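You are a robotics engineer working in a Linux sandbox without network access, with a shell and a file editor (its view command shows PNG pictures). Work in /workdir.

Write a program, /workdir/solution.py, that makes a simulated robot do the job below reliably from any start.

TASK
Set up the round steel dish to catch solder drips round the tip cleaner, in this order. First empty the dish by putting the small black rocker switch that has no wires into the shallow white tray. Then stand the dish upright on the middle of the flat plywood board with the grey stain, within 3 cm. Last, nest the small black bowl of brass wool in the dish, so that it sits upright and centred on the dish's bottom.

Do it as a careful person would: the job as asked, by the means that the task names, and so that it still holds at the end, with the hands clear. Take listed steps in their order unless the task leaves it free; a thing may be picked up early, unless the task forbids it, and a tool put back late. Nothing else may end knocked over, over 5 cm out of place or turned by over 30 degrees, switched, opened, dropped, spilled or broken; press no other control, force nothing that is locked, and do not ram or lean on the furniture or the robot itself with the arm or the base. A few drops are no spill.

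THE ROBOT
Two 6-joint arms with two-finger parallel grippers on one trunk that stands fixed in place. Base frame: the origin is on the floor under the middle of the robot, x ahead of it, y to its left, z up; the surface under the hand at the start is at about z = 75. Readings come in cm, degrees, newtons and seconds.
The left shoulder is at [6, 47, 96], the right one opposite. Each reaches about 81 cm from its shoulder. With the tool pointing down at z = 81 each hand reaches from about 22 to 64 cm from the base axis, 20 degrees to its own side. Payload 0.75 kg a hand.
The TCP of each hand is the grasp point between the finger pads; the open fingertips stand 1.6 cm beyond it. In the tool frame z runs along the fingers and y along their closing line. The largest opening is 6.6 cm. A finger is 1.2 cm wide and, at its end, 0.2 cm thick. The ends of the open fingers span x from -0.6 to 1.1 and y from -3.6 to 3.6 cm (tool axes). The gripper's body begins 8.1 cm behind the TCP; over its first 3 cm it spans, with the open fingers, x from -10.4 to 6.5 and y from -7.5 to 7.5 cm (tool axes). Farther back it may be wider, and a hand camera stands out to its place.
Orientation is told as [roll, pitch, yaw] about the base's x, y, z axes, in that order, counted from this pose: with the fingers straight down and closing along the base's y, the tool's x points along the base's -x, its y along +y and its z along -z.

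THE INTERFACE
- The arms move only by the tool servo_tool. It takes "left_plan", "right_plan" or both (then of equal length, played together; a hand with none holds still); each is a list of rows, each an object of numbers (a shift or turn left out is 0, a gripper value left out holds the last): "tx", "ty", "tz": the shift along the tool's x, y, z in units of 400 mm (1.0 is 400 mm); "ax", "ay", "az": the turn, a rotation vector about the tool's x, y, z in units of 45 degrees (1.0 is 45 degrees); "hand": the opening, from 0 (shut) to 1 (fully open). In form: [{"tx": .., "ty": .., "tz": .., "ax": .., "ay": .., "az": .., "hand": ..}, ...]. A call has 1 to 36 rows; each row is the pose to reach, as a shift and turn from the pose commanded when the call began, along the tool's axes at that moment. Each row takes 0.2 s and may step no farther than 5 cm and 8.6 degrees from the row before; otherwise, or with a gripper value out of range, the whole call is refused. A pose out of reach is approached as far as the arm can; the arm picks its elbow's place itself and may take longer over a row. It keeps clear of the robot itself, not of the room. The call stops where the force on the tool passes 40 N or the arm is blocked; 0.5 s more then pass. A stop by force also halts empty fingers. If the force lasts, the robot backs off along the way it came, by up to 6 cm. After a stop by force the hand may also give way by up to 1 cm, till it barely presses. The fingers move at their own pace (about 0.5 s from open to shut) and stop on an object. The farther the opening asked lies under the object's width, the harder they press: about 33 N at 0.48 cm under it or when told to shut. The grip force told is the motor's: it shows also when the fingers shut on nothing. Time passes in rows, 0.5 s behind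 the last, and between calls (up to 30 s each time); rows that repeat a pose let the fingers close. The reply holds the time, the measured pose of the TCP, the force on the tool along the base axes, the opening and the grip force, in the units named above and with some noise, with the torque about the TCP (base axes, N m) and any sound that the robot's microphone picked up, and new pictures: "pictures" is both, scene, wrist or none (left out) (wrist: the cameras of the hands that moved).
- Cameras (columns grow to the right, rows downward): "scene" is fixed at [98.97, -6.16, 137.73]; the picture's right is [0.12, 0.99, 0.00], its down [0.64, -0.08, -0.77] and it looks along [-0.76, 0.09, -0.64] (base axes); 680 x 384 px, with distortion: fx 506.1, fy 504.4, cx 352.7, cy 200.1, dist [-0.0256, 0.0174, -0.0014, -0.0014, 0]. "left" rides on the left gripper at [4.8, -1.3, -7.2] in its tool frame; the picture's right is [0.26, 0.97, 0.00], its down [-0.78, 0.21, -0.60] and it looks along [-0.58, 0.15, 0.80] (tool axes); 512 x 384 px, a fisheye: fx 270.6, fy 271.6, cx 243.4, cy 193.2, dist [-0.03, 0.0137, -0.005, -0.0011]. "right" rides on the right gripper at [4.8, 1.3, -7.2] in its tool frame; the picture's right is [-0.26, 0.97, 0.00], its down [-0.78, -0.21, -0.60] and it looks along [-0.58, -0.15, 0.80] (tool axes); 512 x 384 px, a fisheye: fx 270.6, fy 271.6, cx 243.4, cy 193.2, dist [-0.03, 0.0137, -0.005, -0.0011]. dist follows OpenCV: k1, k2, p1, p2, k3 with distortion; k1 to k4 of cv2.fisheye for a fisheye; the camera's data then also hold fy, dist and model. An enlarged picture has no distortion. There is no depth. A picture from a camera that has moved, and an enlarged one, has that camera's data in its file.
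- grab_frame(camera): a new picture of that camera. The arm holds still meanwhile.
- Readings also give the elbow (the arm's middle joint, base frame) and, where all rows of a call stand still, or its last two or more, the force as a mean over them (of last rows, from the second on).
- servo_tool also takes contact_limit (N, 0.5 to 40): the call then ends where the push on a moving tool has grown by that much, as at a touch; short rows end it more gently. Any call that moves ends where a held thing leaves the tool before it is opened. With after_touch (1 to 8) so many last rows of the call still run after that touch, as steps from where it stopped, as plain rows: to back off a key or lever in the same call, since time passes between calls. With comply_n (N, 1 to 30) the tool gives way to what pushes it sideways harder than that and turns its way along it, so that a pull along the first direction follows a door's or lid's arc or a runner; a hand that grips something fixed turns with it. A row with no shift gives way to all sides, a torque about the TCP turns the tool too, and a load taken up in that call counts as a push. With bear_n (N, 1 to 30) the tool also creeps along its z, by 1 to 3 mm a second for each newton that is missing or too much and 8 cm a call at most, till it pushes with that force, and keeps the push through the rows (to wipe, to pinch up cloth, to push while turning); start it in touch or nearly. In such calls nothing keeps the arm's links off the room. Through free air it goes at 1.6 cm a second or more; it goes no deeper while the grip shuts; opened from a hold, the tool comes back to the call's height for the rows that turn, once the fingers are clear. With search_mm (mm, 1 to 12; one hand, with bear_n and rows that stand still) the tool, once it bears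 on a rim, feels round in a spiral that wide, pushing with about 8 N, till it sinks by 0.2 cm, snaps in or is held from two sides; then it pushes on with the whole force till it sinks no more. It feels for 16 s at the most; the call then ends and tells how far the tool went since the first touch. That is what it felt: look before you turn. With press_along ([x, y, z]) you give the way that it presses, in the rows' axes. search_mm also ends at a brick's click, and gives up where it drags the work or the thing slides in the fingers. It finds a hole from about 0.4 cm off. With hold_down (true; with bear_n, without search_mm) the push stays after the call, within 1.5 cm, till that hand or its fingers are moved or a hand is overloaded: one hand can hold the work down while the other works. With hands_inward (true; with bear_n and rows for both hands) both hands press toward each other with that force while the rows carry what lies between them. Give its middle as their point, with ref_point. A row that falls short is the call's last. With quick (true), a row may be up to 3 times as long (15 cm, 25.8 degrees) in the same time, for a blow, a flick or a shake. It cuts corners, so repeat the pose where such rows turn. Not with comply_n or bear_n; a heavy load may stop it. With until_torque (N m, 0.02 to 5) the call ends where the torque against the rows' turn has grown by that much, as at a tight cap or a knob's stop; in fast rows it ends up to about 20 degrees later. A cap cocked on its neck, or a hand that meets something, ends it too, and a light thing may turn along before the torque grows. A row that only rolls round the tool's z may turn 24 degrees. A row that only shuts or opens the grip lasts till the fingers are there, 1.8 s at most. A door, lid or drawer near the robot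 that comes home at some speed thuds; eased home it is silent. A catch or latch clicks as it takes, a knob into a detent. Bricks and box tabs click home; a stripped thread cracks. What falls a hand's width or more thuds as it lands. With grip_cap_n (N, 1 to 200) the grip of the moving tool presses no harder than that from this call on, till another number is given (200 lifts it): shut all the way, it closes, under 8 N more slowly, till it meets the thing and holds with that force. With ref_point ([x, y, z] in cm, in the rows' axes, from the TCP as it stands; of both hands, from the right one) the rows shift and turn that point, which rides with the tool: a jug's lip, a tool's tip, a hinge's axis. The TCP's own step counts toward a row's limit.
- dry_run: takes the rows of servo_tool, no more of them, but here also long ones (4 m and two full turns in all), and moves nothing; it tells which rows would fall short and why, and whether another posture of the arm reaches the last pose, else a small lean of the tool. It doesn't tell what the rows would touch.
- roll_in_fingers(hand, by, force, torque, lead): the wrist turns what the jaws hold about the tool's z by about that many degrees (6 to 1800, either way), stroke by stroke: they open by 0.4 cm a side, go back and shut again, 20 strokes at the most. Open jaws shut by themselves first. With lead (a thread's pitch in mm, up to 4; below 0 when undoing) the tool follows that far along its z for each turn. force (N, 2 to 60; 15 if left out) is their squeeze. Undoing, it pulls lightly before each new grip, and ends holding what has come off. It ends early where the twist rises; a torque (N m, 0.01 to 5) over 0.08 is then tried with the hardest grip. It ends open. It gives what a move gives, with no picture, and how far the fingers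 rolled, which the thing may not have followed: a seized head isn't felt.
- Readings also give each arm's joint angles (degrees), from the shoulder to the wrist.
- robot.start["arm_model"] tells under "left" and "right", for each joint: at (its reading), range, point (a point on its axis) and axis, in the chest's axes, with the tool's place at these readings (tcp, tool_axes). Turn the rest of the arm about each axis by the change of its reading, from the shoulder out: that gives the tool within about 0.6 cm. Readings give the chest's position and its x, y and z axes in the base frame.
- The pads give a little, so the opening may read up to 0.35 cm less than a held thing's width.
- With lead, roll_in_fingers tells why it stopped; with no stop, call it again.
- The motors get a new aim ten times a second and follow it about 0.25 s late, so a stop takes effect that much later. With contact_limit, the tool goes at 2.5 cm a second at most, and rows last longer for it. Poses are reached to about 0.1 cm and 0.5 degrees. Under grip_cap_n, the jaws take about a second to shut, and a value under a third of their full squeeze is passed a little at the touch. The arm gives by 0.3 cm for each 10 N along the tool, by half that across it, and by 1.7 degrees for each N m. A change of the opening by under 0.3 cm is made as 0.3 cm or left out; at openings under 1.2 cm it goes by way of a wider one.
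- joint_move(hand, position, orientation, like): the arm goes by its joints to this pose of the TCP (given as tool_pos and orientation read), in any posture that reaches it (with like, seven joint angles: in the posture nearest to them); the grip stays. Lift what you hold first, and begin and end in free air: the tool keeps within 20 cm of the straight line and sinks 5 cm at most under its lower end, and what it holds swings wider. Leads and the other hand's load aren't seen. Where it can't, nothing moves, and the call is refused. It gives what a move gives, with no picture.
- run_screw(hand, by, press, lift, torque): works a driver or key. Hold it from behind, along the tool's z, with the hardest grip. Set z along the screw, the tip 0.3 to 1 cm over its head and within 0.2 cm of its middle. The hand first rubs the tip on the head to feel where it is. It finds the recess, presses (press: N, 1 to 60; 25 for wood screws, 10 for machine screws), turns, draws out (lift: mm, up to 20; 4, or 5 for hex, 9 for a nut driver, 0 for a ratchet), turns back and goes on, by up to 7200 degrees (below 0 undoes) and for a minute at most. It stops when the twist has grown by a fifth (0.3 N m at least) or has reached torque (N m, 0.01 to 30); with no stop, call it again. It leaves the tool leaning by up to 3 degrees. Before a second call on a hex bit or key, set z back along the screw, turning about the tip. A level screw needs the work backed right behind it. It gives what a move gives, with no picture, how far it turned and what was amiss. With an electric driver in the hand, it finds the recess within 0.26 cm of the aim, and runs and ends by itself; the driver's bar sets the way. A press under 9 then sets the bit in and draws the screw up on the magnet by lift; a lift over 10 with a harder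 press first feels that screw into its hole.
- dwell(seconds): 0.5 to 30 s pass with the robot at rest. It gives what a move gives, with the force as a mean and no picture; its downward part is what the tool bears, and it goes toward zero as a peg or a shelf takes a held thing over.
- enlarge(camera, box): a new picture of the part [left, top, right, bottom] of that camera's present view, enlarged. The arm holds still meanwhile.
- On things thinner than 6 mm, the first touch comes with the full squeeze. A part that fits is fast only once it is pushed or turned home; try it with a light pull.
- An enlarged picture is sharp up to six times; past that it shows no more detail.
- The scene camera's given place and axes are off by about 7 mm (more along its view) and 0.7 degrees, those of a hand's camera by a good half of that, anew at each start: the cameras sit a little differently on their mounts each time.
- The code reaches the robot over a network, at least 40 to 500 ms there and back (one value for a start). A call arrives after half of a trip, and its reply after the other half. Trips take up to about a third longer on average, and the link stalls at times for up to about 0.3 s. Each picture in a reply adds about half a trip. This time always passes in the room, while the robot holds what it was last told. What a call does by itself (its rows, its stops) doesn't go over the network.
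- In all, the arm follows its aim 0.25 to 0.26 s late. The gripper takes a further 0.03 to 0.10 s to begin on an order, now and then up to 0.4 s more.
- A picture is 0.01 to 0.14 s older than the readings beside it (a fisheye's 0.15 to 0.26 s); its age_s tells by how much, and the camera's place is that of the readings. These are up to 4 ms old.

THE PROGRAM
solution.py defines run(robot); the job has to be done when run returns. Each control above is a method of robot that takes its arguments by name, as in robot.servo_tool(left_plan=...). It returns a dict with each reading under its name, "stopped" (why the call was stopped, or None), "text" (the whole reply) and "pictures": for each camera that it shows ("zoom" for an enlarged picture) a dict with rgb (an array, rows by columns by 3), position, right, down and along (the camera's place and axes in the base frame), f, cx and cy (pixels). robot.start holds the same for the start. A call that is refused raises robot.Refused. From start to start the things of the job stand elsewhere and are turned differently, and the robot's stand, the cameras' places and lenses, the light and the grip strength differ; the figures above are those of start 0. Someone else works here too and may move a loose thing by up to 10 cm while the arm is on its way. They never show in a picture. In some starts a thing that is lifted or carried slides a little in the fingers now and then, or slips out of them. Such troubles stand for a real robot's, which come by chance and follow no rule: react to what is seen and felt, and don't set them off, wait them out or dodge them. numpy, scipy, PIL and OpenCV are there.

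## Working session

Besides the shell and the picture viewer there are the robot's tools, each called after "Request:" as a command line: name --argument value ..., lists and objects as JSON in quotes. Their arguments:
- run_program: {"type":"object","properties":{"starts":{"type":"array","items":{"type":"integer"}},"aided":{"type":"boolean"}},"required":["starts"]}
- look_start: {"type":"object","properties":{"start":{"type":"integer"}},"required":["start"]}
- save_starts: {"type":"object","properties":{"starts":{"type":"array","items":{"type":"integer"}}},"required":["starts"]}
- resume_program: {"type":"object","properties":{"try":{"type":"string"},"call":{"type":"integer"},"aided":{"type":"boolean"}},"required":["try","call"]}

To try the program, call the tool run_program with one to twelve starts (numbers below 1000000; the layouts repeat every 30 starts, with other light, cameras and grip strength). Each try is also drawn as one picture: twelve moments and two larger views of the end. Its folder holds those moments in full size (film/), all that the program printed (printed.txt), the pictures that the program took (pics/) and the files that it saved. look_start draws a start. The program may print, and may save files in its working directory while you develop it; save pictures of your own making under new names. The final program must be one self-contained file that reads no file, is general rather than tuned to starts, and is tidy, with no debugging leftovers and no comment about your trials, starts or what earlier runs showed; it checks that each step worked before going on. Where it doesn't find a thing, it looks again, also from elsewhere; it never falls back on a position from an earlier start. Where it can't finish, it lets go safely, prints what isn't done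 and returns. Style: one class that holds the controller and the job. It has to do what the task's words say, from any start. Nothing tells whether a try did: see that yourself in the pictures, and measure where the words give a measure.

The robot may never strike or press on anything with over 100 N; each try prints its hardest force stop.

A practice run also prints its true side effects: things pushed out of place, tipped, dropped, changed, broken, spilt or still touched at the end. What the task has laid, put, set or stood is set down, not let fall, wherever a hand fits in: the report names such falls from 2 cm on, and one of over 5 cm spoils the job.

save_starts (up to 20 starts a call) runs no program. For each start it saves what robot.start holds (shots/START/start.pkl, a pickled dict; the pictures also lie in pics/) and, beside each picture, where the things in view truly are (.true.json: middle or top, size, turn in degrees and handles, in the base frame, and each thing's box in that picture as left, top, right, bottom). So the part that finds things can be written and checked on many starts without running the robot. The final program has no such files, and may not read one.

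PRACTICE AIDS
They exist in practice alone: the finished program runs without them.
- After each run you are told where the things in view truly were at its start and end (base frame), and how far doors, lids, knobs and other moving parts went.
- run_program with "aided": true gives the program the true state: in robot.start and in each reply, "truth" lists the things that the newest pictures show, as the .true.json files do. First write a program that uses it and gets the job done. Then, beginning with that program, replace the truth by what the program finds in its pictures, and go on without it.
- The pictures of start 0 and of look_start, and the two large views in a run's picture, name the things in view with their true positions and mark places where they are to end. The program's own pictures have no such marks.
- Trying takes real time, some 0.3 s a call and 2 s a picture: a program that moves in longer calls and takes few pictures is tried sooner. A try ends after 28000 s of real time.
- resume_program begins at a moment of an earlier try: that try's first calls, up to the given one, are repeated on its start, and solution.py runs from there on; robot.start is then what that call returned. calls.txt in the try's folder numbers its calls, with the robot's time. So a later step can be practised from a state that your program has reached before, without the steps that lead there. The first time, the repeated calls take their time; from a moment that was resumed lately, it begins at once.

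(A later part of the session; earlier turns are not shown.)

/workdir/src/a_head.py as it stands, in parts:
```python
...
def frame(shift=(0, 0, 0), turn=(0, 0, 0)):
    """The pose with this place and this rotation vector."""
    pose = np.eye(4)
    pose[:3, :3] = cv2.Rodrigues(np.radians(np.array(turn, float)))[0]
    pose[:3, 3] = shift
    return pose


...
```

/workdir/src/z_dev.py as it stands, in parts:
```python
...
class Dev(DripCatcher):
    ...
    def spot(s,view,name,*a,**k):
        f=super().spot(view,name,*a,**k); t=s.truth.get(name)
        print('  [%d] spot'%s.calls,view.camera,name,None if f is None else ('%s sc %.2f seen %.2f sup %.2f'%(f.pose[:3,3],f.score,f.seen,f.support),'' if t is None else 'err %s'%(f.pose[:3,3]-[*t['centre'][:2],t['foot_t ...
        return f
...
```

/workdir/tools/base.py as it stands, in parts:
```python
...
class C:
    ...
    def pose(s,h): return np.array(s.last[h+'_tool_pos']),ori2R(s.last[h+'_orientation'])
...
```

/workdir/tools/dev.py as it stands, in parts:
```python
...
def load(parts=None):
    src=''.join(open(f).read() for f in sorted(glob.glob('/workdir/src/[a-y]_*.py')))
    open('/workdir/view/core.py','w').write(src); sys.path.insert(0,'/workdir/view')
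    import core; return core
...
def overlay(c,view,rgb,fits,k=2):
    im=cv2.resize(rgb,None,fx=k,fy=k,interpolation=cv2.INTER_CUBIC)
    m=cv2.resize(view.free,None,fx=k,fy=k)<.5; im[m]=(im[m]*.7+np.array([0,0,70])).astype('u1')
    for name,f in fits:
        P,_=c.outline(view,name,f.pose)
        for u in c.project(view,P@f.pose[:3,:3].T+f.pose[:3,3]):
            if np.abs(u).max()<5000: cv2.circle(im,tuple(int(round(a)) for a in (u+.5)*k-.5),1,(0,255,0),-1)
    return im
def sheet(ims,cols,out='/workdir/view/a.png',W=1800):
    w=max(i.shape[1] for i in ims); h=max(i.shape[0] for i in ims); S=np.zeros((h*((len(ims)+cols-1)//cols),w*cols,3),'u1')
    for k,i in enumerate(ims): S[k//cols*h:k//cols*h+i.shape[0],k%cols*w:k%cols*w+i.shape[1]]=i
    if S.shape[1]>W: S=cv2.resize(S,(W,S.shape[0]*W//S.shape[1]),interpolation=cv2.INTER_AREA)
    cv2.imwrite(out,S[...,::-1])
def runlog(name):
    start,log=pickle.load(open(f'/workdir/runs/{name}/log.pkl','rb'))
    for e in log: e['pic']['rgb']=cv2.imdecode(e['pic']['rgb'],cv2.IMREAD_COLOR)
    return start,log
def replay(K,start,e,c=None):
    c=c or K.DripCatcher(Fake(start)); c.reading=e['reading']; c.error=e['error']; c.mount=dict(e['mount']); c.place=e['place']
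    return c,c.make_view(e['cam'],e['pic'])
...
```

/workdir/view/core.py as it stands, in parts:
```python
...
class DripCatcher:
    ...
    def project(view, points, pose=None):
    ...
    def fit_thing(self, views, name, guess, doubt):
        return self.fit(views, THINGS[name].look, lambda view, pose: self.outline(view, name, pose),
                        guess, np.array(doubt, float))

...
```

Request:
run_program --starts '[3]' --aided true

```text
start 3: the program ran to its end; ended at 452 s after 290 calls; force stops 0; side effects: none; picture: runs/011_start3/film.png
truly, at the start (base frame, cm): spare rocker switch middle [53.0, 0.0, 76.5], turned -90.0 degrees; sleeve tray top [34.9, 10.5, 75.4], turned -98.0 degrees; steel dish middle [53.0, 0.0, 77.0], turned -90.0 degrees; plywood offcut middle [35.2, -15.1, 75.9], turned -94.0 degrees; brass wool tip cleaner middle [54.3, -13.6, 76.4], turned -38.0 degrees; sleeve tray middle [34.9, 10.5, 75.8], turned -98.0 degrees; spare switch rocker middle [53.0, 0.0, 77.6], turned to -8.0 degrees (shut -8.0, open 8.0); wooden stick middle [31.0, 31.0, 75.2], turned -76.0 degrees; tape measure middle [66.0, 3.0, 78.3], turned -80.0 degrees; wax tin middle [66.0, -8.0, 76.0], turned -90.0 degrees; pliers handle middle [36.8, 44.0, 75.5], turned to 41.0 degrees (shut 0.0, open 44.0); soldering iron rest middle [55.0, 37.9, 77.7], turned -86.0 degrees
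truly, at the end (base frame, cm): spare rocker switch middle [53.0, 0.0, 76.5], turned -90.0 degrees; sleeve tray top [34.9, 10.5, 75.4], turned -98.0 degrees; steel dish middle [53.0, 0.0, 77.0], turned -90.0 degrees; plywood offcut middle [35.2, -15.1, 75.9], turned -94.0 degrees; brass wool tip cleaner middle [54.3, -13.6, 76.4], turned -38.0 degrees; wooden stick middle [31.0, 31.0, 75.2], turned -76.0 degrees; pliers handle middle [36.8, 44.0, 75.5], turned to 41.0 degrees (shut 0.0, open 44.0); sleeve tray middle [34.9, 10.5, 75.8], turned -98.0 degrees; flat-nose pliers middle [37.4, 50.1, 75.6], turned -90.0 degrees; wired switch rocker middle [24.2, 57.1, 76.5], turned to -8.0 degrees (shut -8.0, open 8.0); wired rocker switch middle [24.8, 57.8, 75.9], turned -36.0 degrees; threaded heat-shrink sleeve middle [23.0, 57.6, 73.2], turned 165.0 degrees; soldering iron rest middle [55.0, 37.9, 77.7], turned -86.0 degrees; switch wire middle [28.5, 60.6, 75.5]; lamp return wire middle [28.4, 61.1, 75.4]; threaded heat-shrink sleeve middle [30.9, 61.0, 75.7], turned -147.0 degrees
truly, parts that move: spare switch rocker turns from -8 (shut) to 8 (open) degrees: -8 at the start, -8 to -8 on the way, -8 at the end; pliers handle turns from 0 (shut) to 44 (open) degrees: 41 at the start, 41 to 41 on the way, 41 at the end; wired switch rocker turns from -8 (shut) to 8 (open) degrees: -8 at the start, -8 to -8 on the way, -8 at the end
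  0.16 -0.01  0.26  0.24 -0.24] last [ 0.01  0.06 -0.26  0.13  0.12  0.27] | [0.17 0.42 0.2  0.41 0.26 0.5  0.27] True q [40.3 48.6 43.4  2.3 60.3 -4.4]
down first [ 0.47 -0.16  0.8   0.29 -0.69 -0.47] last [-0.    0.01  0.02 -0.33 -0.04 -0.07] | [0.94 0.35 0.19 0.13 0.02] True q [40.5 49.2 47.4  1.6 55.7 -4. ]
out first [-0.03  0.07  0.13  0.13 -0.01  0.02] last [ 0.01 -0.03  0.19  0.07 -0.07  0.07] | [0.15 0.24 0.23 0.23 0.2 ] True q [40.1 39.2 55.4  2.1 57.4 -4.5]
near first [ 0.07 -0.06  0.16 -0.09 -0.18 -0.06] last [-0.07  0.06 -0.03 -0.26  0.07  0.14] | [0.19 0.1  0.09] True q [42.4 42.5 54.7 -4.9 55.3 10.1]
in first [-0.05  0.04 -0.08  0.11  0.31 -0.43] last [-0.05  0.04 -0.08  0.11  0.31 -0.43] | [0.1] True q [42.1 47.5 50.6 -4.7 54.5 10.5]
up first [-0.02 -0.08 -0.28 -0.11  0.17 -0.07] last [ 0.02 -0.05 -0.03 -0.07 -0.05  0.48] | [0.29 0.06] True q [42.  46.3 47.1 -4.3 58.9  8.9]
side first [ 0.08 -0.15  0.25  0.22 -0.33 -0.47] last [ 0.01  0.03 -0.   -0.59  0.08  0.1 ] | [0.3  0.14 0.18 0.15 0.15 0.03] True q [42.8 49.9 40.1 -5.  62.7  9.9]
down first [-0.04 -0.04 -0.06 -0.2  -0.02 -0.16] last [-0.04 -0.04 -0.06 -0.2  -0.02 -0.16] | [0.08] True q [42.1 47.3 51.2 -5.  54.1 10.2]
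out first [ 0.   -0.08 -0.1  -0.22  0.33 -0.37] last [-0.04 -0.06  0.16  0.13 -0.03 -0.02] | [0.12 0.14 0.22 0.18] True q [42.5 37.6 58.2 -4.8 56.5 10.2]
far first [0.1  0.09 0.24 0.36 0.44 0.14] last [0.07 0.05 0.09 0.25 0.42 0.12] [0.1  0.09 0.19 0.14 0.08 0.06 0.14] n 2.7142857142857144
near first [0.14 0.09 0.23 0.26 0.29 0.21] last [0.06 0.04 0.1  0.25 0.27 0.21] [0.2  0.13 0.13 0.1  0.11 0.1  0.11 0.11 0.1  0.09 0.09 0.14 0.14 0.09] n 2.642857142857143
in first [0.1  0.11 0.22 0.28 0.32 0.19] last [0.04 0.06 0.1  0.24 0.21 0.25] [0.04 0.09 0.12 0.1  0.04 0.14 0.13 0.08 0.21 0.15 0.13 0.06 0.16 0.1 ] n 2.0
up first [0.12 0.11 0.19 0.26 0.31 0.17] last [0.05 0.05 0.1  0.26 0.23 0.24] [0.14 0.12 0.21 0.16 0.13 0.09 0.13 0.09 0.03 0.08 0.11 0.14 0.15 0.06] n 3.9285714285714284
side first [0.11 0.15 0.24 0.32 0.34 0.18] last [0.05 0.05 0.12 0.23 0.25 0.17] [0.1  0.17 0.1  0.18 0.06 0.16 0.12 0.19 0.06 0.09 0.11 0.09 0.27 0.03] n 3.0
down first [0.15 0.11 0.35 0.27 0.33 0.2 ] last [0.06 0.05 0.19 0.25 0.19 0.17] [0.12 0.15 0.2  0.1  0.26 0.59 0.06 0.16 0.18 0.18 0.09 0.07 0.02 0.08] n 3.7142857142857144
out first [0.16 0.12 0.3  0.31 0.39 0.19] last [0.03 0.05 0.15 0.3  0.31 0.2 ] [0.03 0.07 0.14 0.09 0.32 0.12 0.09 0.33 0.03 0.11 0.13 0.03 0.2  0.18] n 3.9285714285714284
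```

```bash
cd /workdir; cat runs/011_start3/printed.txt | sed 's/first.*last//' | cut -c1-170 | head -92
```

```text
far  [ 0.05 -0.09 -0.01 -0.33  0.03  0.11] | [0.35 0.1 ] True q [41.8 37.7 60.1  0.3 54.1  0. ]
near  [ 0.05 -0.   -0.19  0.33 -0.02 -0.04] | [0.21 0.2 ] True q [41.8 40.6 58.5 -1.  53.2  1.5]
in  [ 0.   -0.02  0.04 -0.27  0.23  0.23] | [0.04] True q [41.7 45.1 55.  -0.4 52.   1.6]
up  [-0.09 -0.1  -0.03  0.26  0.04 -0.39] | [0.15 0.28 0.31 0.31 0.17 0.64 0.14] True q [41.8 44.  51.3 -0.7 56.9  1.1]
side  [ 0.06  0.05  0.07  0.26  0.04 -0.19] | [0.59 0.4  0.1 ] True q [41.6 43.2 52.7 -0.7 56.4  1.1]
down  [-0.02 -0.02  0.12  0.33 -0.15  0.  ] | [0.31 0.2  0.12] True q [41.9 45.1 54.9 -1.2 52.2  1.8]
out  [ 0.    0.02 -0.02  0.4  -0.21 -0.05] | [0.03] True q [41.9 35.9 61.6 -1.3 54.7  1.7]
near  [ 0.06 -0.09 -0.08 -0.41 -0.3   0.05] | [0.42 0.13] True q [41.4 40.7 58.4  1.2 52.5 -2.3]
in  [-0.05  0.02  0.08 -0.21 -0.22  0.  ] | [0.09] True q [41.5 45.2 54.8  1.  51.7 -2.2]
up  [-0.04  0.09  0.07  0.54  0.18  0.14] | [0.16 0.19 0.12] True q [41.6 44.6 49.9  0.7 58.  -2. ]
side  [ 0.    0.1   0.14 -0.12  0.25  0.16] | [0.3  0.17] True q [41.2 44.9 49.4  1.4 57.9 -2.4]
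down  [ 0.03 -0.07 -0.13  0.32 -0.17 -0.31] | [0.21 0.2  0.15] True q [41.6 45.9 53.9  0.7 52.4 -2.4]
out  [ 0.01  0.03 -0.07  0.14  0.15  0.2 ] | [0.2  0.23 0.07] True q [41.4 36.5 60.6  0.9 55.2 -2. ]
far  [-0.06  0.02  0.07  0.22 -0.35 -0.17] | [0.18 0.09] True q [44.2 15.  95.3 -0.4 69.7  0.2]
near  [-0.09  0.02 -0.1   0.26  0.3  -0.09] | [0.13 0.13] True q [44.5 16.5 97.5  0.  66.5  3.3]
in  [ 0.04 -0.06  0.1   0.13  0.15 -0.09] | [0.12] True q [44.5 18.9 99.7  0.  61.6  3.4]
up  [-0.07  0.04  0.19  0.01 -0.14  0.11] | [0.28 0.16 0.13 0.23 0.21] True q [44.5 16.  97.6 -0.1 66.4  3.6]
side  [-0.06 -0.06  0.05 -0.17  0.41  0.21] | [0.25 0.17 0.1 ] True q [46.2 16.  97.9  0.4 66.3  5.1]
down  [ 0.    0.09  0.18 -0.06 -0.22 -0.09] | [0.14 0.3  0.15 0.2 ] True q [ 44.4  18.5 100.2  -0.1  61.1   3.2]
out  [-0.02  0.   -0.14  0.24  0.58  0.21] | [0.33 0.14] True q [44.3 14.7 94.1  0.2 71.8  3.4]
near  [-0.06 -0.03 -0.08 -0.14  0.42 -0.04] | [0.34 0.1  0.1 ] True q [44.  16.4 97.6  0.4 66.3 -1.4]
in  [-0.   -0.1  -0.02  0.07  0.07 -0.04] | [0.1] True q [44.2 19.  99.9  0.  61.3 -1.1]
up  [-0.03 -0.06  0.15 -0.21 -0.21 -0.34] | [0.28 0.16 0.16] True q [44.2 16.  97.7  0.1 66.  -1.4]
side  [ 0.05  0.03 -0.17  0.21 -0.21  0.06] | [0.18 0.18] True q [43.1 17.2 96.6 -0.3 66.2 -1.9]
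down  [-0.07  0.05 -0.05  0.35  0.21  0.26] | [0.37 0.13 0.1 ] True q [ 44.2  18.9 100.1  -0.1  61.4  -0.8]
out  [-0.03  0.06  0.05  0.14 -0.14  0.16] | [0.39 0.09] True q [44.2 14.1 94.7 -0.2 71.3 -0.8]
far  [-0.05  0.1   0.15  0.32  0.94  0.04] | [0.36 0.29 0.21 0.3  0.19] True q [43.1 41.6 55.9  0.5 47.4 -0.2]
near  [ 0.04 -0.04 -0.1   0.1  -0.24 -0.15] | [0.14 0.11] True q [43.4 46.1 51.7  1.4 46.2 -2.8]
in  [-0.01  0.04  0.01  0.37 -0.09 -0.09] | [0.19 0.19 0.14 0.04] True q [43.5 52.4 44.1  1.1 47.8 -2.4]
up  [ 0.04  0.09  0.08  0.18 -0.04 -0.  ] | [0.12 0.24 0.28 0.12 0.13 0.35 0.13] True q [43.4 51.6 39.8  1.2 52.8 -2.4]
side  [-0.02 -0.05  0.   -0.1   0.24  0.1 ] | [0.06] True q [43.7 52.9 37.5  1.2 53.9 -1.8]
down  [-0.16 -0.01  0.2  -0.06  0.06 -0.28] | [0.77 0.72 0.39 0.28 0.31 0.27 0.26] True q [43.5 51.9 44.8  1.8 47.4 -2.9]
out  [ 0.02 -0.05  0.32 -0.4  -0.17 -0.04] | [0.21 0.22 0.26 0.23 0.33 0.37 0.32] True q [43.3 40.1 57.3  1.8 46.3 -2.8]
near  [-0.05 -0.03  0.08 -0.01 -0.13  0.12] | [0.3  0.36 0.1 ] True q [43.6 45.  53.3 -1.4 45.7  2.1]
in  [ 0.05 -0.1  -0.07 -0.11  0.24 -0.61] | [0.12 0.17 0.14] True q [43.2 51.9 45.3  0.  47.   0.4]
up  [ 0.02 -0.02 -0.08  0.3  -0.27  0.46] | [0.18 0.31 0.14 0.09] True q [43.6 50.6 41.9 -1.8 51.5  2.3]
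side  [-0.08 -0.01  0.14  0.07  0.2   0.01] | [0.16] True q [43.4 49.  44.6 -0.8 50.7  1.5]
down  [ 0.13  0.02  0.57 -0.52 -0.34 -0.15] | [0.14 0.28 0.22 0.23 0.4  0.19 0.59] False q [43.2 51.  46.  -0.6 46.5  1.1]
out  [-0.02  0.03 -0.11  0.54 -0.49  0.39] | [0.2  0.19 0.12] True q [43.7 39.6 59.  -2.3 45.6  2.6]
far  [ 0.05  0.01 -0.13  0.18 -0.46  0.06] | [0.14] True q [57.  39.  57.3 -0.6 71.6  0.3]
near  [-0.02 -0.04  0.1  -0.   -0.   -0.11] | [0.11] True q [56.7 42.2 54.8  0.2 71.1 -1.2]
in  [-0.   -0.11 -0.07 -0.29  0.28  0.11] | [0.38 0.13] True q [56.6 45.2 55.2  0.7 67.5 -1.2]
up  [ 0.02 -0.06  0.11 -0.44 -0.62 -0.14] | [0.28 0.15 0.13] True q [56.8 43.4 52.6 -0.1 71.4 -1.2]
side  [-0.01 -0.02 -0.12  0.29  0.3  -0.23] | [0.38 0.12] True q [56.6 44.1 51.6  0.3 72.8 -1.5]
down  [-0.02  0.03  0.05  0.21 -0.33 -0.12] | [0.41 0.49 0.64 0.35 0.21 0.06] True q [56.8 44.9 55.5 -0.2 67.6 -1.1]
out  [ 0.05  0.06 -0.03  0.27 -0.06 -0.26] | [0.21 0.25 0.35 0.19 0.38 0.36 0.09] True q [56.7 39.8 53.7  0.1 74.7 -1.4]
near  [-0.06  0.03 -0.08 -0.05  0.53 -0.2 ] | [0.29 0.11] True q [56.6 40.1 59.   1.7 69.3 -5.9]
in  [-0.05  0.06 -0.02  0.04  0.35  0.14] | [0.19 0.08] True q [56.7 42.9 59.3  1.5 66.  -5.4]
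up  [-0.09 -0.02  0.   -0.18 -0.09 -0.  ] | [0.09] True q [56.9 41.3 56.4  1.1 70.2 -5.2]
side  [ 0.07  0.02  0.18  0.   -0.22 -0.06] | [0.28 0.19] True q [56.5 40.5 57.7  0.9 69.8 -5.7]
down  [-0.01  0.   -0.16  0.18  0.09 -0.1 ] | [0.16] True q [56.8 43.1 59.3  1.1 65.9 -5.4]
out  [ 0.04 -0.11  0.31 -0.48 -0.59 -0.04] | [0.3  0.18 0.3  0.26 0.14 0.21 0.33] True q [56.8 37.1 58.   0.8 72.3 -5.3]
far  [ 0.06  0.02 -0.05 -0.33  0.13 -0.15] | [0.21 0.08] True q [36.2 36.9 57.8 -0.2 69.7  0.2]
near  [-0.05 -0.04 -0.07  0.17  0.46  0.16] | [0.38 0.1 ] True q [37.  38.4 58.9 -1.2 67.1  5.5]
in  [-0.04 -0.03 -0.2  -0.51 -0.08 -0.29] | [0.26 0.21] True q [37.2 41.7 58.8 -2.2 63.9  6.4]
up  [ 0.01  0.01 -0.03 -0.08  0.31  0.17] | [0.03] True q [37.  40.7 54.5 -1.4 69.2  5.5]
side  [-0.03 -0.01 -0.05 -0.01 -0.36 -0.31] | [0.28 0.06] True q [37.  39.7 56.2 -1.9 67.9  6.1]
down  [-0.03  0.05 -0.17 -0.19  0.12  0.02] | [0.3  0.15 0.29 0.3  0.19 0.18] True q [37.1 41.7 58.6 -1.7 64.   5.9]
out  [ 0.01 -0.    0.03 -0.08 -0.05 -0.08] | [0.32 0.03] True q [37.2 35.5 58.2 -1.7 70.4  5.9]
near  [ 0.08 -0.03 -0.04 -0.08 -0.05  0.29] | [0.56 0.18 0.46 0.09] True q [35.7 37.7 60.1 -0.5 66.3  1.3]
in  [-0.01  0.06 -0.14  0.18  0.24 -0.3 ] | [0.4  0.14 0.15] True q [35.6 41.  59.9 -0.2 63.3  1.8]
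up  [ 0.04  0.02  0.07  0.25 -0.19 -0.05] | [0.28 0.32 0.27 0.21 0.25 0.17 0.08] True q [35.7 39.6 56.3 -0.4 67.8  1.6]
side  [-0.06 -0.04 -0.06 -0.19  0.11  0.2 ] | [0.33 0.3  0.09] True q [35.9 40.  55.7 -0.6 68.5  1.6]
down  [ 0.    0.04  0.18  0.06 -0.08  0.02] | [0.21 0.18] True q [35.7 40.8 59.7 -0.5 63.5  1.7]
out  [ 0.06  0.04 -0.09 -0.2  -0.38  0.41] | [0.66 0.23 0.18 0.28 0.17 0.11] True q [35.8 34.9 59.5 -0.8 69.5  1.4]
far  [-0.05  0.   -0.03 -0.08  0.06  0.04] | [0.22 0.14 0.19 0.06] True q [54.5 34.7 63.7  0.  81.9 -0.1]
near  [-0.02  0.07 -0.05  0.13  0.15 -0.21] | [0.09] True q [54.2 36.2 64.9  0.3 79.   6.6]
in  [-0.04  0.03 -0.12  0.29 -0.13  0.09] | [0.43 0.13] True q [54.2 37.5 68.6  0.  73.7  6.4]
up  [-0.01  0.04  0.1  -0.21 -0.08  0.09] | [0.45 0.11] True q [54.3 36.2 64.7 -0.2 79.3  6.5]
side  [-0.01 -0.1   0.05  0.28  0.15 -0.01] | [0.35 0.11] True q [54.1 35.7 65.5  0.3 78.7  6.3]
down  [-0.01  0.08 -0.05  0.07 -0.07  0.19] | [0.28 0.09] True q [54.3 37.7 68.1  0.  74.1  6.4]
out  [-0.   -0.04 -0.12 -0.41 -0.3   0.09] | [0.68 0.34 0.24 0.13] True q [54.4 35.  61.3 -0.5 83.9  6.6]
near  [ 0.04  0.01 -0.13 -0.52 -0.27  0.38] | [0.23 0.22 0.39 0.21 0.23 0.11 0.14] True q [54.3 35.4 66.4 -0.5 78.5 -4.1]
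in  [ 0.03 -0.01 -0.05 -0.08  0.05 -0.12] | [0.51 0.37 0.06] True q [54.2 36.8 69.6  0.  73.7 -3.9]
up  [-0.07 -0.04  0.11 -0.28 -0.06 -0.02] | [0.23 0.22 0.26 0.24 0.17 0.14] True q [54.3 35.  66.7 -0.2 78.5 -3.8]
side  [-0.06 -0.03  0.06  0.04  0.45 -0.02] | [0.22 0.17 0.2  0.15 0.29 0.09] True q [53.7 34.7 67.2  0.4 78.3 -4.6]
down  [-0.05  0.04  0.01 -0.06  0.28 -0.22] | [0.23 0.07] True q [54.2 36.9 69.4  0.1 73.9 -3.8]
out  [ 0.01  0.01  0.03  0.12 -0.19 -0.22] | [0.48 0.03] True q [54.2 33.9 63.  -0.1 83.1 -3.7]
far  [ 0.12  0.05 -0.05  0.2   0.04 -0.17] | [0.36 0.13 0.14] True q [41.2 39.7 56.6  0.2 55.7  0. ]
near  [-0.09 -0.    0.11  0.33  0.04  0.42] | [0.18 0.24 0.14] True q [40.2 43.6 52.6  2.6 55.8 -5. ]
in  [ 0.07 -0.01 -0.14  0.19  0.18 -0.08] | [0.2  0.16] True q [40.3 49.2 47.7  2.2 55.2 -4.2]
up  [ 0.04 -0.01  0.14 -0.2  -0.05  0.18] | [0.36 0.27 0.21 0.15] True q [40.3 48.4 42.8  1.8 61.  -4.3]
side  [ 0.01  0.06 -0.26  0.13  0.12  0.27] | [0.17 0.42 0.2  0.41 0.26 0.5  0.27] True q [40.3 48.6 43.4  2.3 60.3 -4.4]
down  [-0.    0.01  0.02 -0.33 -0.04 -0.07] | [0.94 0.35 0.19 0.13 0.02] True q [40.5 49.2 47.4  1.6 55.7 -4. ]
out  [ 0.01 -0.03  0.19  0.07 -0.07  0.07] | [0.15 0.24 0.23 0.23 0.2 ] True q [40.1 39.2 55.4  2.1 57.4 -4.5]
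near  [-0.07  0.06 -0.03 -0.26  0.07  0.14] | [0.19 0.1  0.09] True q [42.4 42.5 54.7 -4.9 55.3 10.1]
in  [-0.05  0.04 -0.08  0.11  0.31 -0.43] | [0.1] True q [42.1 47.5 50.6 -4.7 54.5 10.5]
up  [ 0.02 -0.05 -0.03 -0.07 -0.05  0.48] | [0.29 0.06] True q [42.  46.3 47.1 -4.3 58.9  8.9]
side  [ 0.01  0.03 -0.   -0.59  0.08  0.1 ] | [0.3  0.14 0.18 0.15 0.15 0.03] True q [42.8 49.9 40.1 -5.  62.7  9.9]
down  [-0.04 -0.04 -0.06 -0.2  -0.02 -0.16] | [0.08] True q [42.1 47.3 51.2 -5.  54.1 10.2]
out  [-0.04 -0.06  0.16  0.13 -0.03 -0.02] | [0.12 0.14 0.22 0.18] True q [42.5 37.6 58.2 -4.8 56.5 10.2]
far  [0.07 0.05 0.09 0.25 0.42 0.12] [0.1  0.09 0.19 0.14 0.08 0.06 0.14] n 2.7142857142857144
```

```bash
cd /workdir/tools; python3 -c "
from dev import *
start,log=runlog('008_start2')
ims=[]
for i,e in enumerate(log):
    if e['cam']!='scene' and e['tag'] and 'plan' not in e['tag']:
        im=e['pic']['rgb'].copy(); cv2.putText(im,'%d %s'%(i,e['tag']),(5,20),0,.7,(255,0,0),2); ims.append(im)
print(len(ims)); sheet(ims,6,W=2000)
print(log[-1]['truth'])
"
```

```text
16
{'switch': {'name': 'spare rocker switch', 'centre': [35.1, 24.7, 76.4], 'size': [2.3, 2.3, 2.3], 'yaw': 52.0, 'tilt': 82, 'foot_top_z': [74.7, 78.1]}, 'dish': {'name': 'steel dish', 'centre': [34.0, -5.0, 78.8], 'size': [11.0, 10.7, 4.1], 'yaw': -118.0, 'tilt': 0, 'foot_top_z': [76.8, 80.9]}, 'board': {'name': 'plywood offcut', 'centre': [33.2, -4.5, 75.9], 'size': [22.0, 15.0, 1.8], 'yaw': 120.0, 'tilt': 0, 'foot_top_z': [75.0, 76.8]}, 'bowl': {'name': 'brass wool tip cleaner', 'centre': [51.9, -7.1, 76.4], 'size': [6.2, 6.0, 2.8], 'yaw': -174.0, 'tilt': 0, 'foot_top_z': [75.0, 77.8]}, 'tray': {'name': 'sleeve tray', 'centre': [36.0, 22.1, 75.8], 'size': [11.0, 8.5, 1.6], 'yaw': 108.0, 'tilt': 0, 'foot_top_z':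 [75.0, 76.6]}}
```

View /workdir/view/a.png

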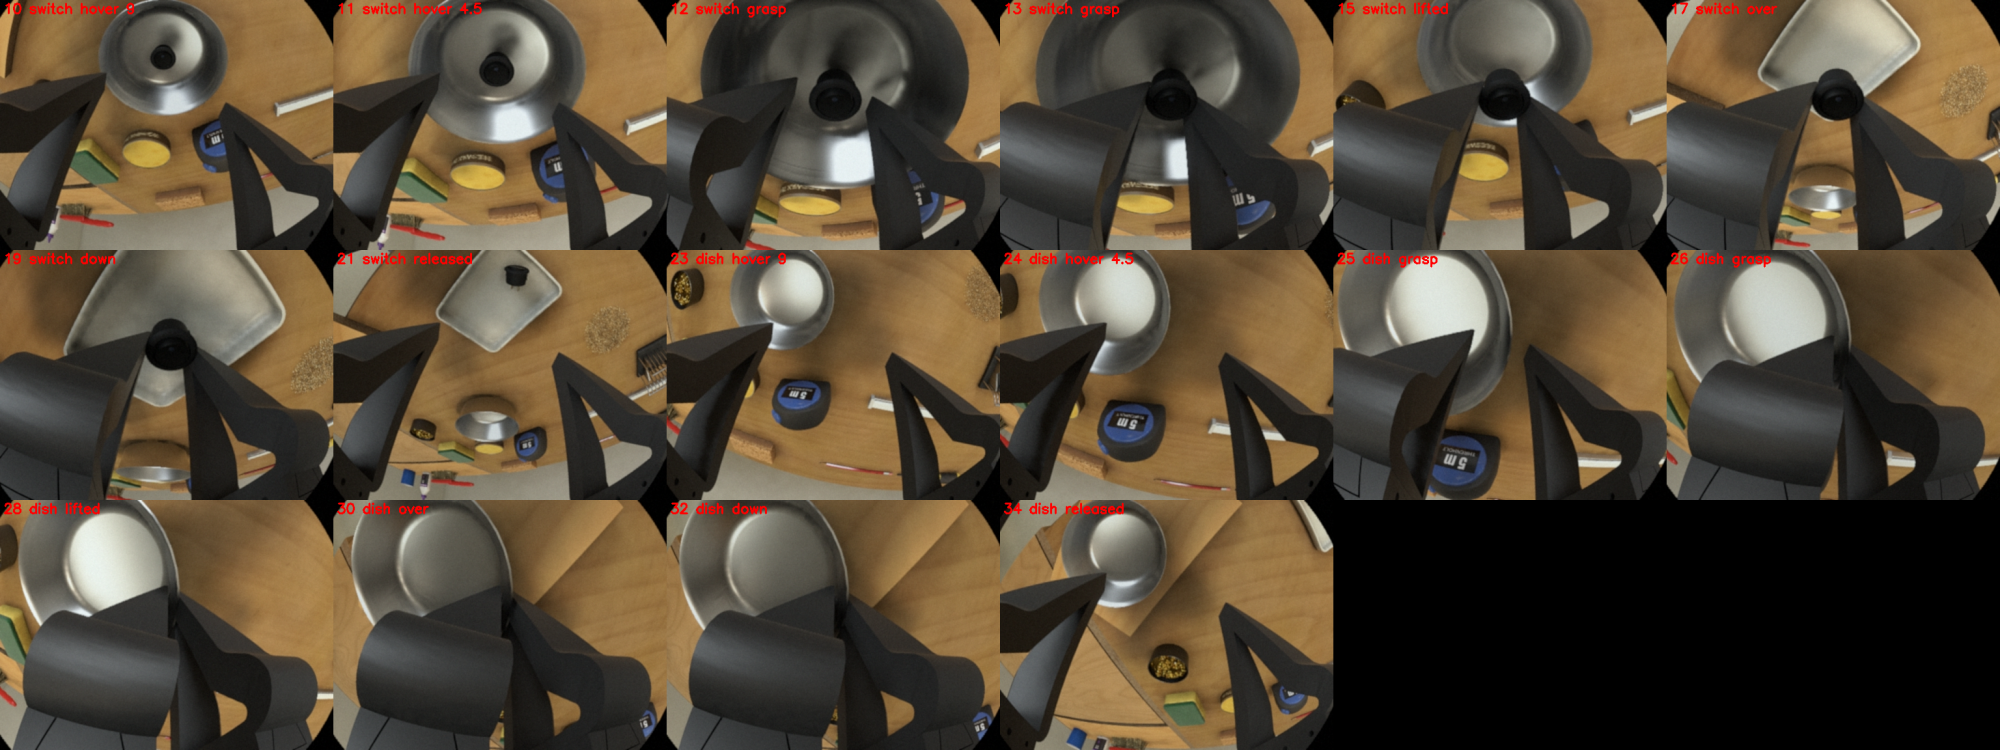

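```bash
cd /workdir/tools; cat > t9.py <<'EOF'
from dev import *
K=load(); ims=[]
for run in sys.argv[1:]:
    start,log=runlog(run); c=None
    for i,e in enumerate(log):
        if not e['tag'] or 'plan' in e['tag']: continue
        name=e['tag'].split()[0]
        if name not in e['truth']: continue
        c,v=replay(K,start,e,c); t=e['truth'][name]
        ctr=np.array(t['centre']); g=K.frame(ctr-K.UP*t['size'][2]/2)
        f=c.fit_thing([v],name,g,(1,1,1,10,10,10))
        z=f.pose[:3,2]; mid=f.pose[:3,3]+z*t['size'][2]/2
        print(run,i,e['cam'],e['tag'],'err',mid-ctr,'tilt %.1f'%np.degrees(np.arccos(z[2])),np.degrees(z[:2]).round(1),'true',t['tilt'],'seen %.2f sup %.2f'%(f.seen,f.support))
        if e['cam']!='scene':
            im=overlay(c,v,e['pic']['rgb'],[(name,f)],1); cv2.putText(im,'%d %s'%(i,e['tag']),(5,20),0,.7,(255,0,0),2); ims.append(im)
sheet(ims,6,W=2400)
EOF
python3 t9.py 007_start1
```

```text
007_start1 10 left switch hover 9 err [0.53 0.02 0.06] tilt 12.8 [-11.5   5.4] true 0 seen 1.00 sup 1.00
007_start1 11 left switch hover 4.5 err [0.59 0.02 0.21] tilt 14.5 [-13.4   5.4] true 0 seen 1.00 sup 0.93
007_start1 12 left switch grasp err [ 0.53 -0.    0.17] tilt 6.9 [4.  5.6] true 0 seen 1.00 sup 0.74
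007_start1 13 left switch grasp err [ 0.69 -0.08 -0.01] tilt 2.5 [ 1.5 -1.9] true 1 seen 0.49 sup 0.74
007_start1 14 scene switch grasp err [ 0.12  0.04 -0.1 ] tilt 0.4 [ 0.3 -0.2] true 1 seen 0.10 sup 0.24
007_start1 15 left switch lifted err [ 0.7  -0.06 -0.11] tilt 0.5 [-0.  -0.5] true 1 seen 0.50 sup 1.00
007_start1 16 scene switch lifted err [ 0.13  0.04 -0.11] tilt 0.4 [0.4 0.1] true 1 seen 0.07 sup 0.17
007_start1 17 left switch over err [ 0.71 -0.14 -0.01] tilt 1.4 [ 0.4 -1.3] true 1 seen 0.49 sup 1.00
007_start1 18 scene switch over err [ 0.2  -0.07  0.1 ] tilt 6.0 [5.9 0.6] true 1 seen 0.17 sup 0.42
007_start1 19 left switch down err [ 0.68 -0.07 -0.06] tilt 0.9 [ 0.3 -0.8] true 1 seen 0.50 sup 1.00
007_start1 20 scene switch down err [ 0.02  0.1  -0.18] tilt 2.8 [-2.8 -0.3] true 1 seen 0.19 sup 0.49
007_start1 21 left switch released err [ 0.57 -0.15  0.14] tilt 11.7 [-11.3   2.7] true 0 seen 1.00 sup 1.00
007_start1 22 scene switch released err [-0.18 -0.04 -0.29] tilt 2.6 [-2.5 -0.7] true 0 seen 1.00 sup 0.76
007_start1 23 left dish hover 9 err [ 0.54 -0.01  0.25] tilt 1.4 [-0.2  1.4] true 0 seen 0.62 sup 1.00
007_start1 24 left dish hover 4.5 err [0.43 0.09 0.01] tilt 0.8 [0.  0.8] true 0 seen 0.57 sup 1.00
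007_start1 25 left dish grasp err [0.46 0.08 0.02] tilt 0.9 [-0.1  0.9] true 0 seen 0.42 sup 1.00
007_start1 26 left dish grasp err [ 0.4   0.12 -0.04] tilt 0.6 [-0.6  0.1] true 1 seen 0.43 sup 0.87
007_start1 27 scene dish grasp err [ 0.23 -0.06 -0.22] tilt 0.7 [ 0.1 -0.7] true 1 seen 0.39 sup 0.97
007_start1 28 left dish lifted err [ 0.4   0.15 -0.  ] tilt 5.5 [-1.4 -5.3] true 6 seen 0.40 sup 0.90
007_start1 29 scene dish lifted err [ 0.16 -0.05 -0.28] tilt 6.2 [-0.7 -6.2] true 6 seen 0.44 sup 0.97
007_start1 30 left dish over err [ 0.47  0.   -0.01] tilt 6.2 [-6.  -1.6] true 7 seen 0.43 sup 0.87
007_start1 31 scene dish over err [-0.06 -0.2   0.08] tilt 2.5 [-1.1 -2.2] true 7 seen 0.10 sup 0.24
007_start1 32 left dish down err [0.45 0.04 0.  ] tilt 6.3 [-5.9 -2. ] true 7 seen 0.40 sup 0.90
007_start1 33 scene dish down err [-0.06 -0.2   0.09] tilt 2.2 [-0.8 -2. ] true 7 seen 0.10 sup 0.24
007_start1 34 left dish released err [0.31 0.05 0.26] tilt 18.8 [18.2  3.5] true 19 seen 0.92 sup 0.97
007_start1 35 scene dish released err [0.9  0.22 0.45] tilt 18.4 [17.9  3. ] true 19 seen 1.00 sup 1.00
007_start1 36 right bowl hover 9 err [ 0.45 -0.02  0.12] tilt 1.1 [-0.9 -0.6] true 0 seen 1.00 sup 0.92
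007_start1 37 right bowl hover 4.5 err [0.37 0.1  0.27] tilt 5.6 [5.6 0.5] true 0 seen 0.47 sup 1.00
007_start1 38 scene bowl hover 4.5 err [ 0.15 -0.2  -0.41] tilt 0.5 [-0.3  0.3] true 0 seen 0.54 sup 0.95
007_start1 39 right bowl hover 4.5 err [0.32 0.01 0.28] tilt 0.3 [-0.2  0.3] true 0 seen 1.00 sup 0.72
007_start1 40 right bowl grasp err [0.38 0.02 0.18] tilt 1.4 [ 0.3 -1.3] true 0 seen 0.78 sup 0.82
007_start1 41 right bowl grasp err [ 0.51 -0.04  0.17] tilt 1.5 [ 1.3 -0.9] true 0 seen 0.75 sup 0.81
007_start1 42 scene bowl grasp err [ 0.37 -0.16 -0.2 ] tilt 0.8 [-0.2 -0.7] true 0 seen 0.33 sup 0.83
007_start1 43 right bowl lifted err [ 0.42 -0.03  0.19] tilt 1.5 [ 0.8 -1.2] true 0 seen 0.76 sup 0.96
007_start1 44 scene bowl lifted err [ 0.16 -0.23 -0.37] tilt 1.6 [-1.6  0.4] true 0 seen 0.49 sup 0.97
007_start1 45 right bowl over err [ 0.46 -0.01  0.19] tilt 1.8 [ 1.  -1.5] true 0 seen 0.75 sup 0.93
007_start1 46 scene bowl over err [ 0.38 -0.1  -0.07] tilt 1.0 [0.9 0.5] true 0 seen 0.53 sup 0.92
007_start1 47 right bowl down err [0.43 0.05 0.13] tilt 5.1 [-5.   0.3] true 5 seen 0.61 sup 0.86
007_start1 48 scene bowl down err [ 0.53 -0.09 -0.45] tilt 2.1 [ 2.1 -0.1] true 5 seen 0.22 sup 0.21
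007_start1 49 right bowl released err [0. 0. 0.] tilt 0.0 [0. 0.] true 86 seen 0.00 sup 0.00
007_start1 50 scene bowl released err [0. 0. 0.] tilt 0.0 [0. 0.] true 86 seen 0.00 sup 0.00
```

View /workdir/view/a.png

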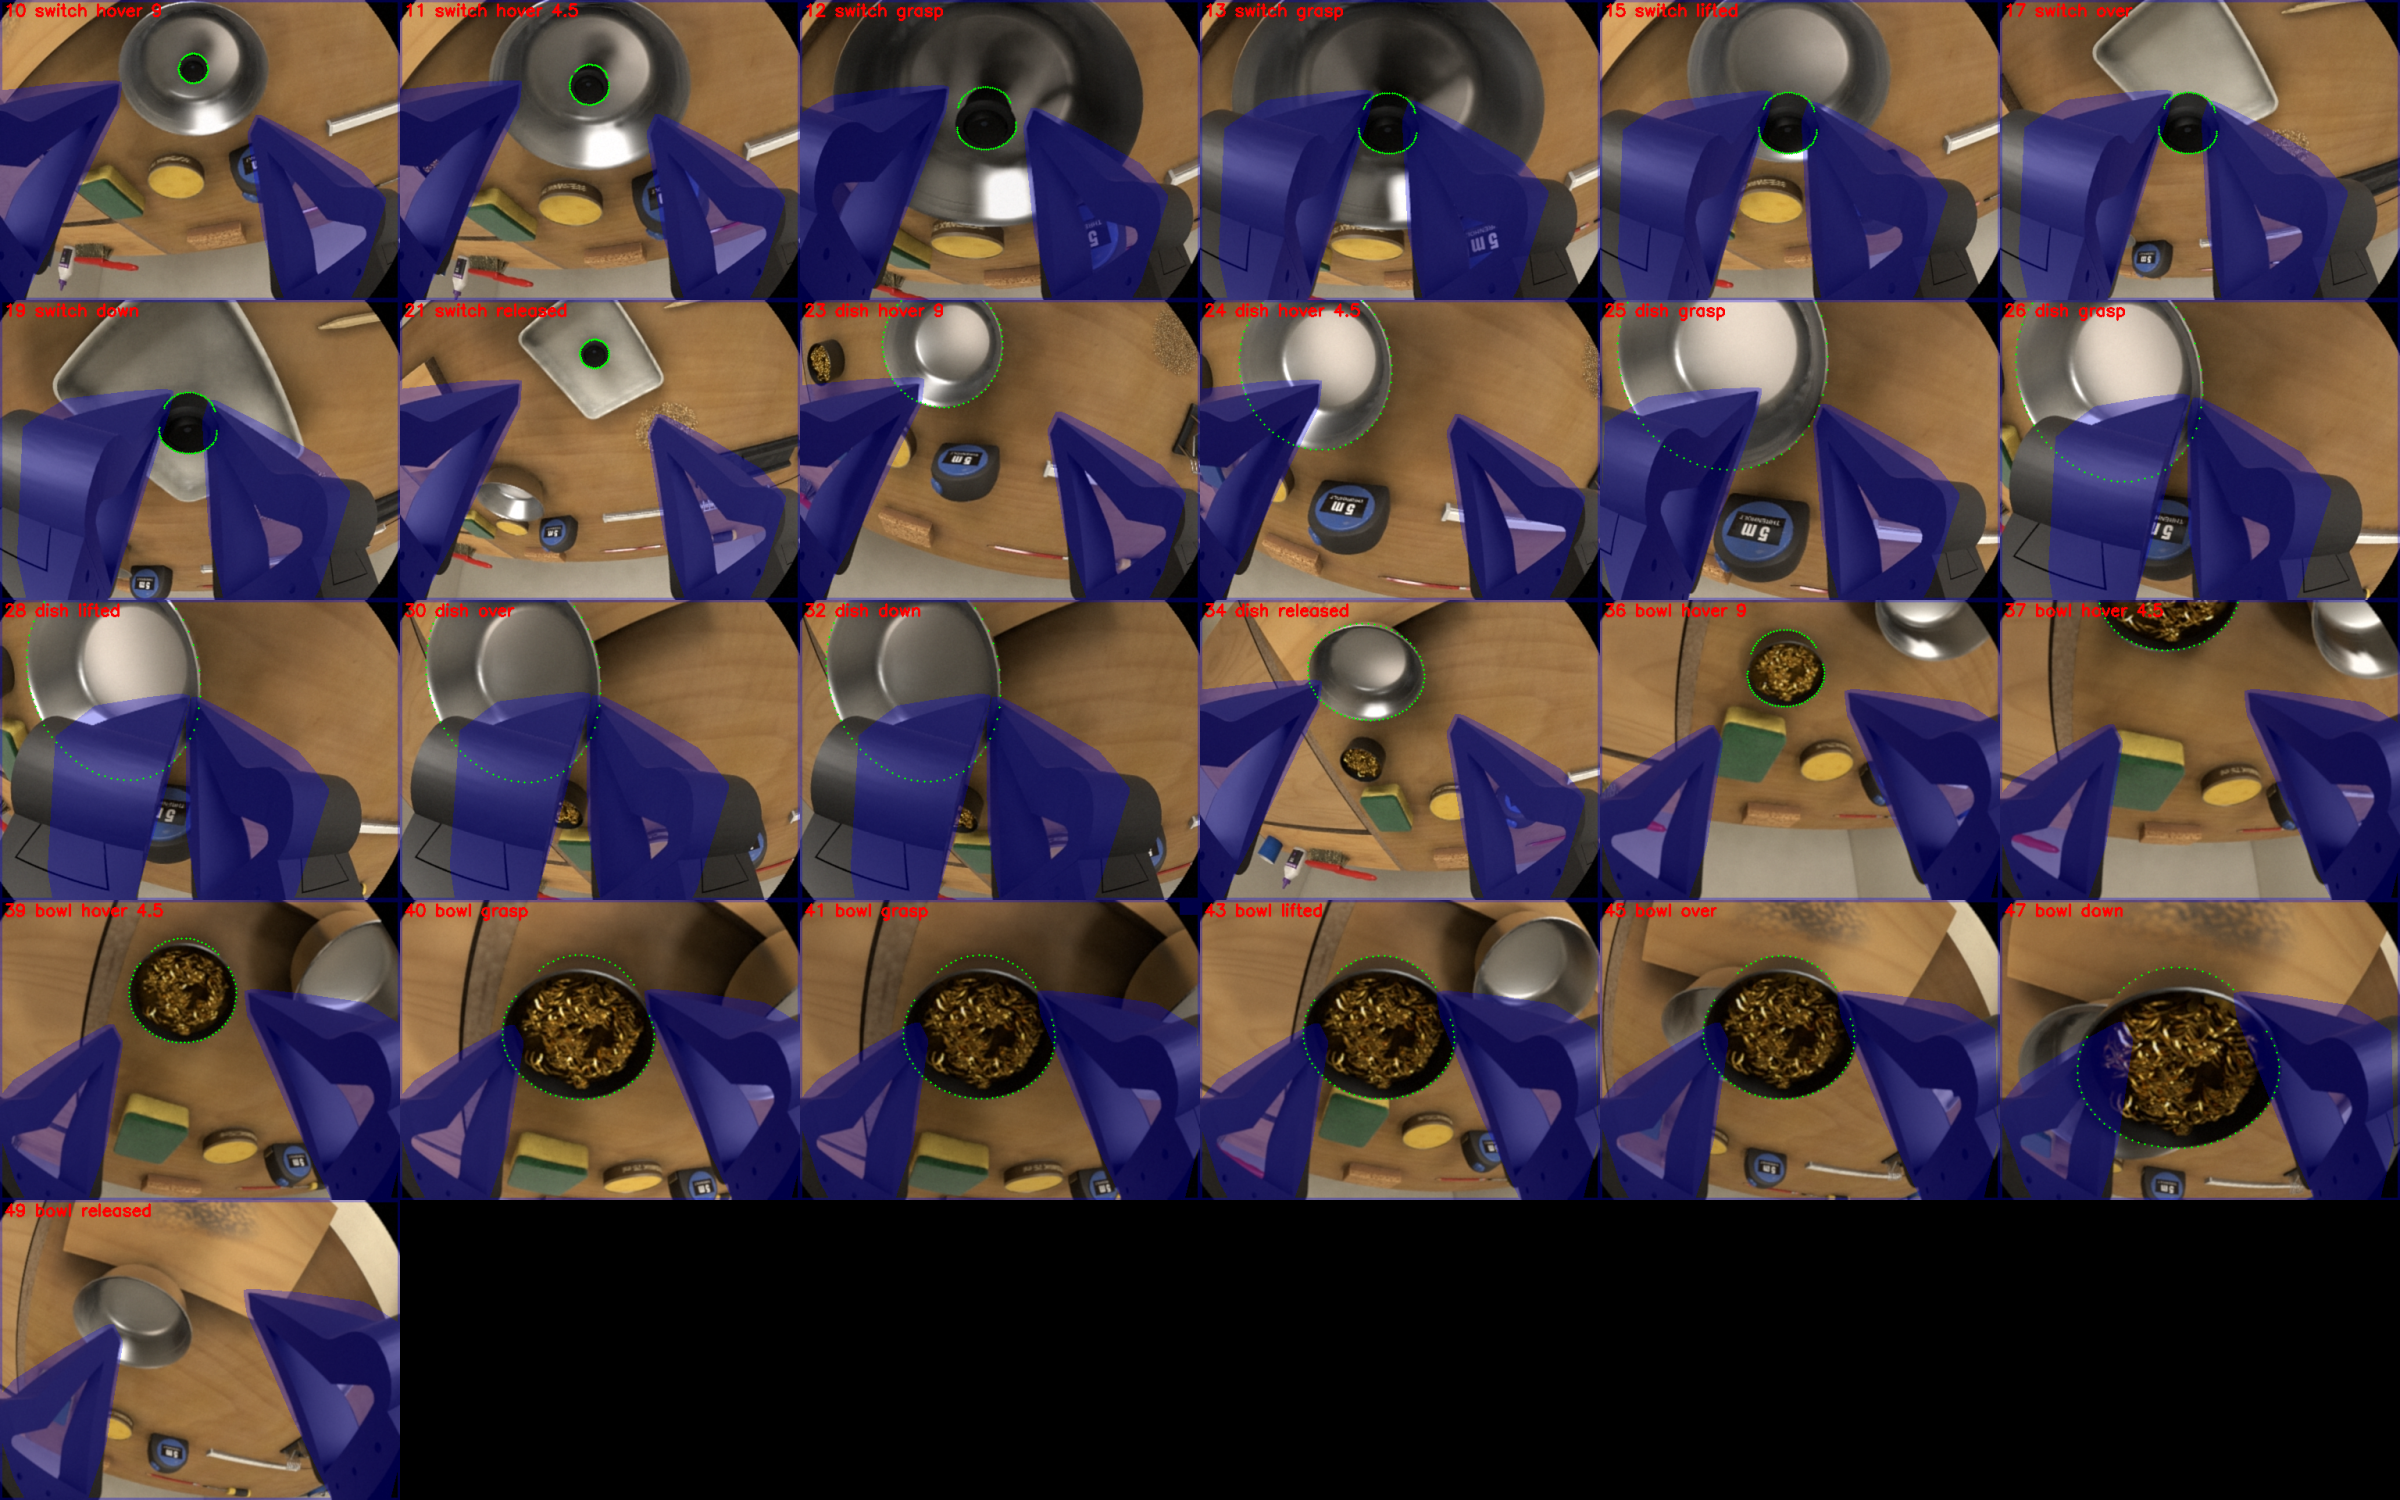

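```bash
cd /workdir/tools; python3 -c "
from dev import *
K=load()
start,log=runlog('008_start2'); ims=[]; c=None
for i in (12,15,21,22,35):
    e=log[i]; c,v=replay(K,start,e,c); t=e['truth'].get('switch')
    if t is None: continue
    p=np.array(t['centre']); u=c.project(v,p); s=v.focal[0]/np.linalg.norm(p-v.pose[:3,3])*3
    ims.append(cv2.resize((255*(cv2.getRectSubPix(e['pic']['rgb'],(int(2*s),int(2*s)),tuple(map(float,u)))/255)**.6).astype('u1'),(450,450),interpolation=cv2.INTER_CUBIC))
sheet(ims,4)
"
```

```text
(no output)
```

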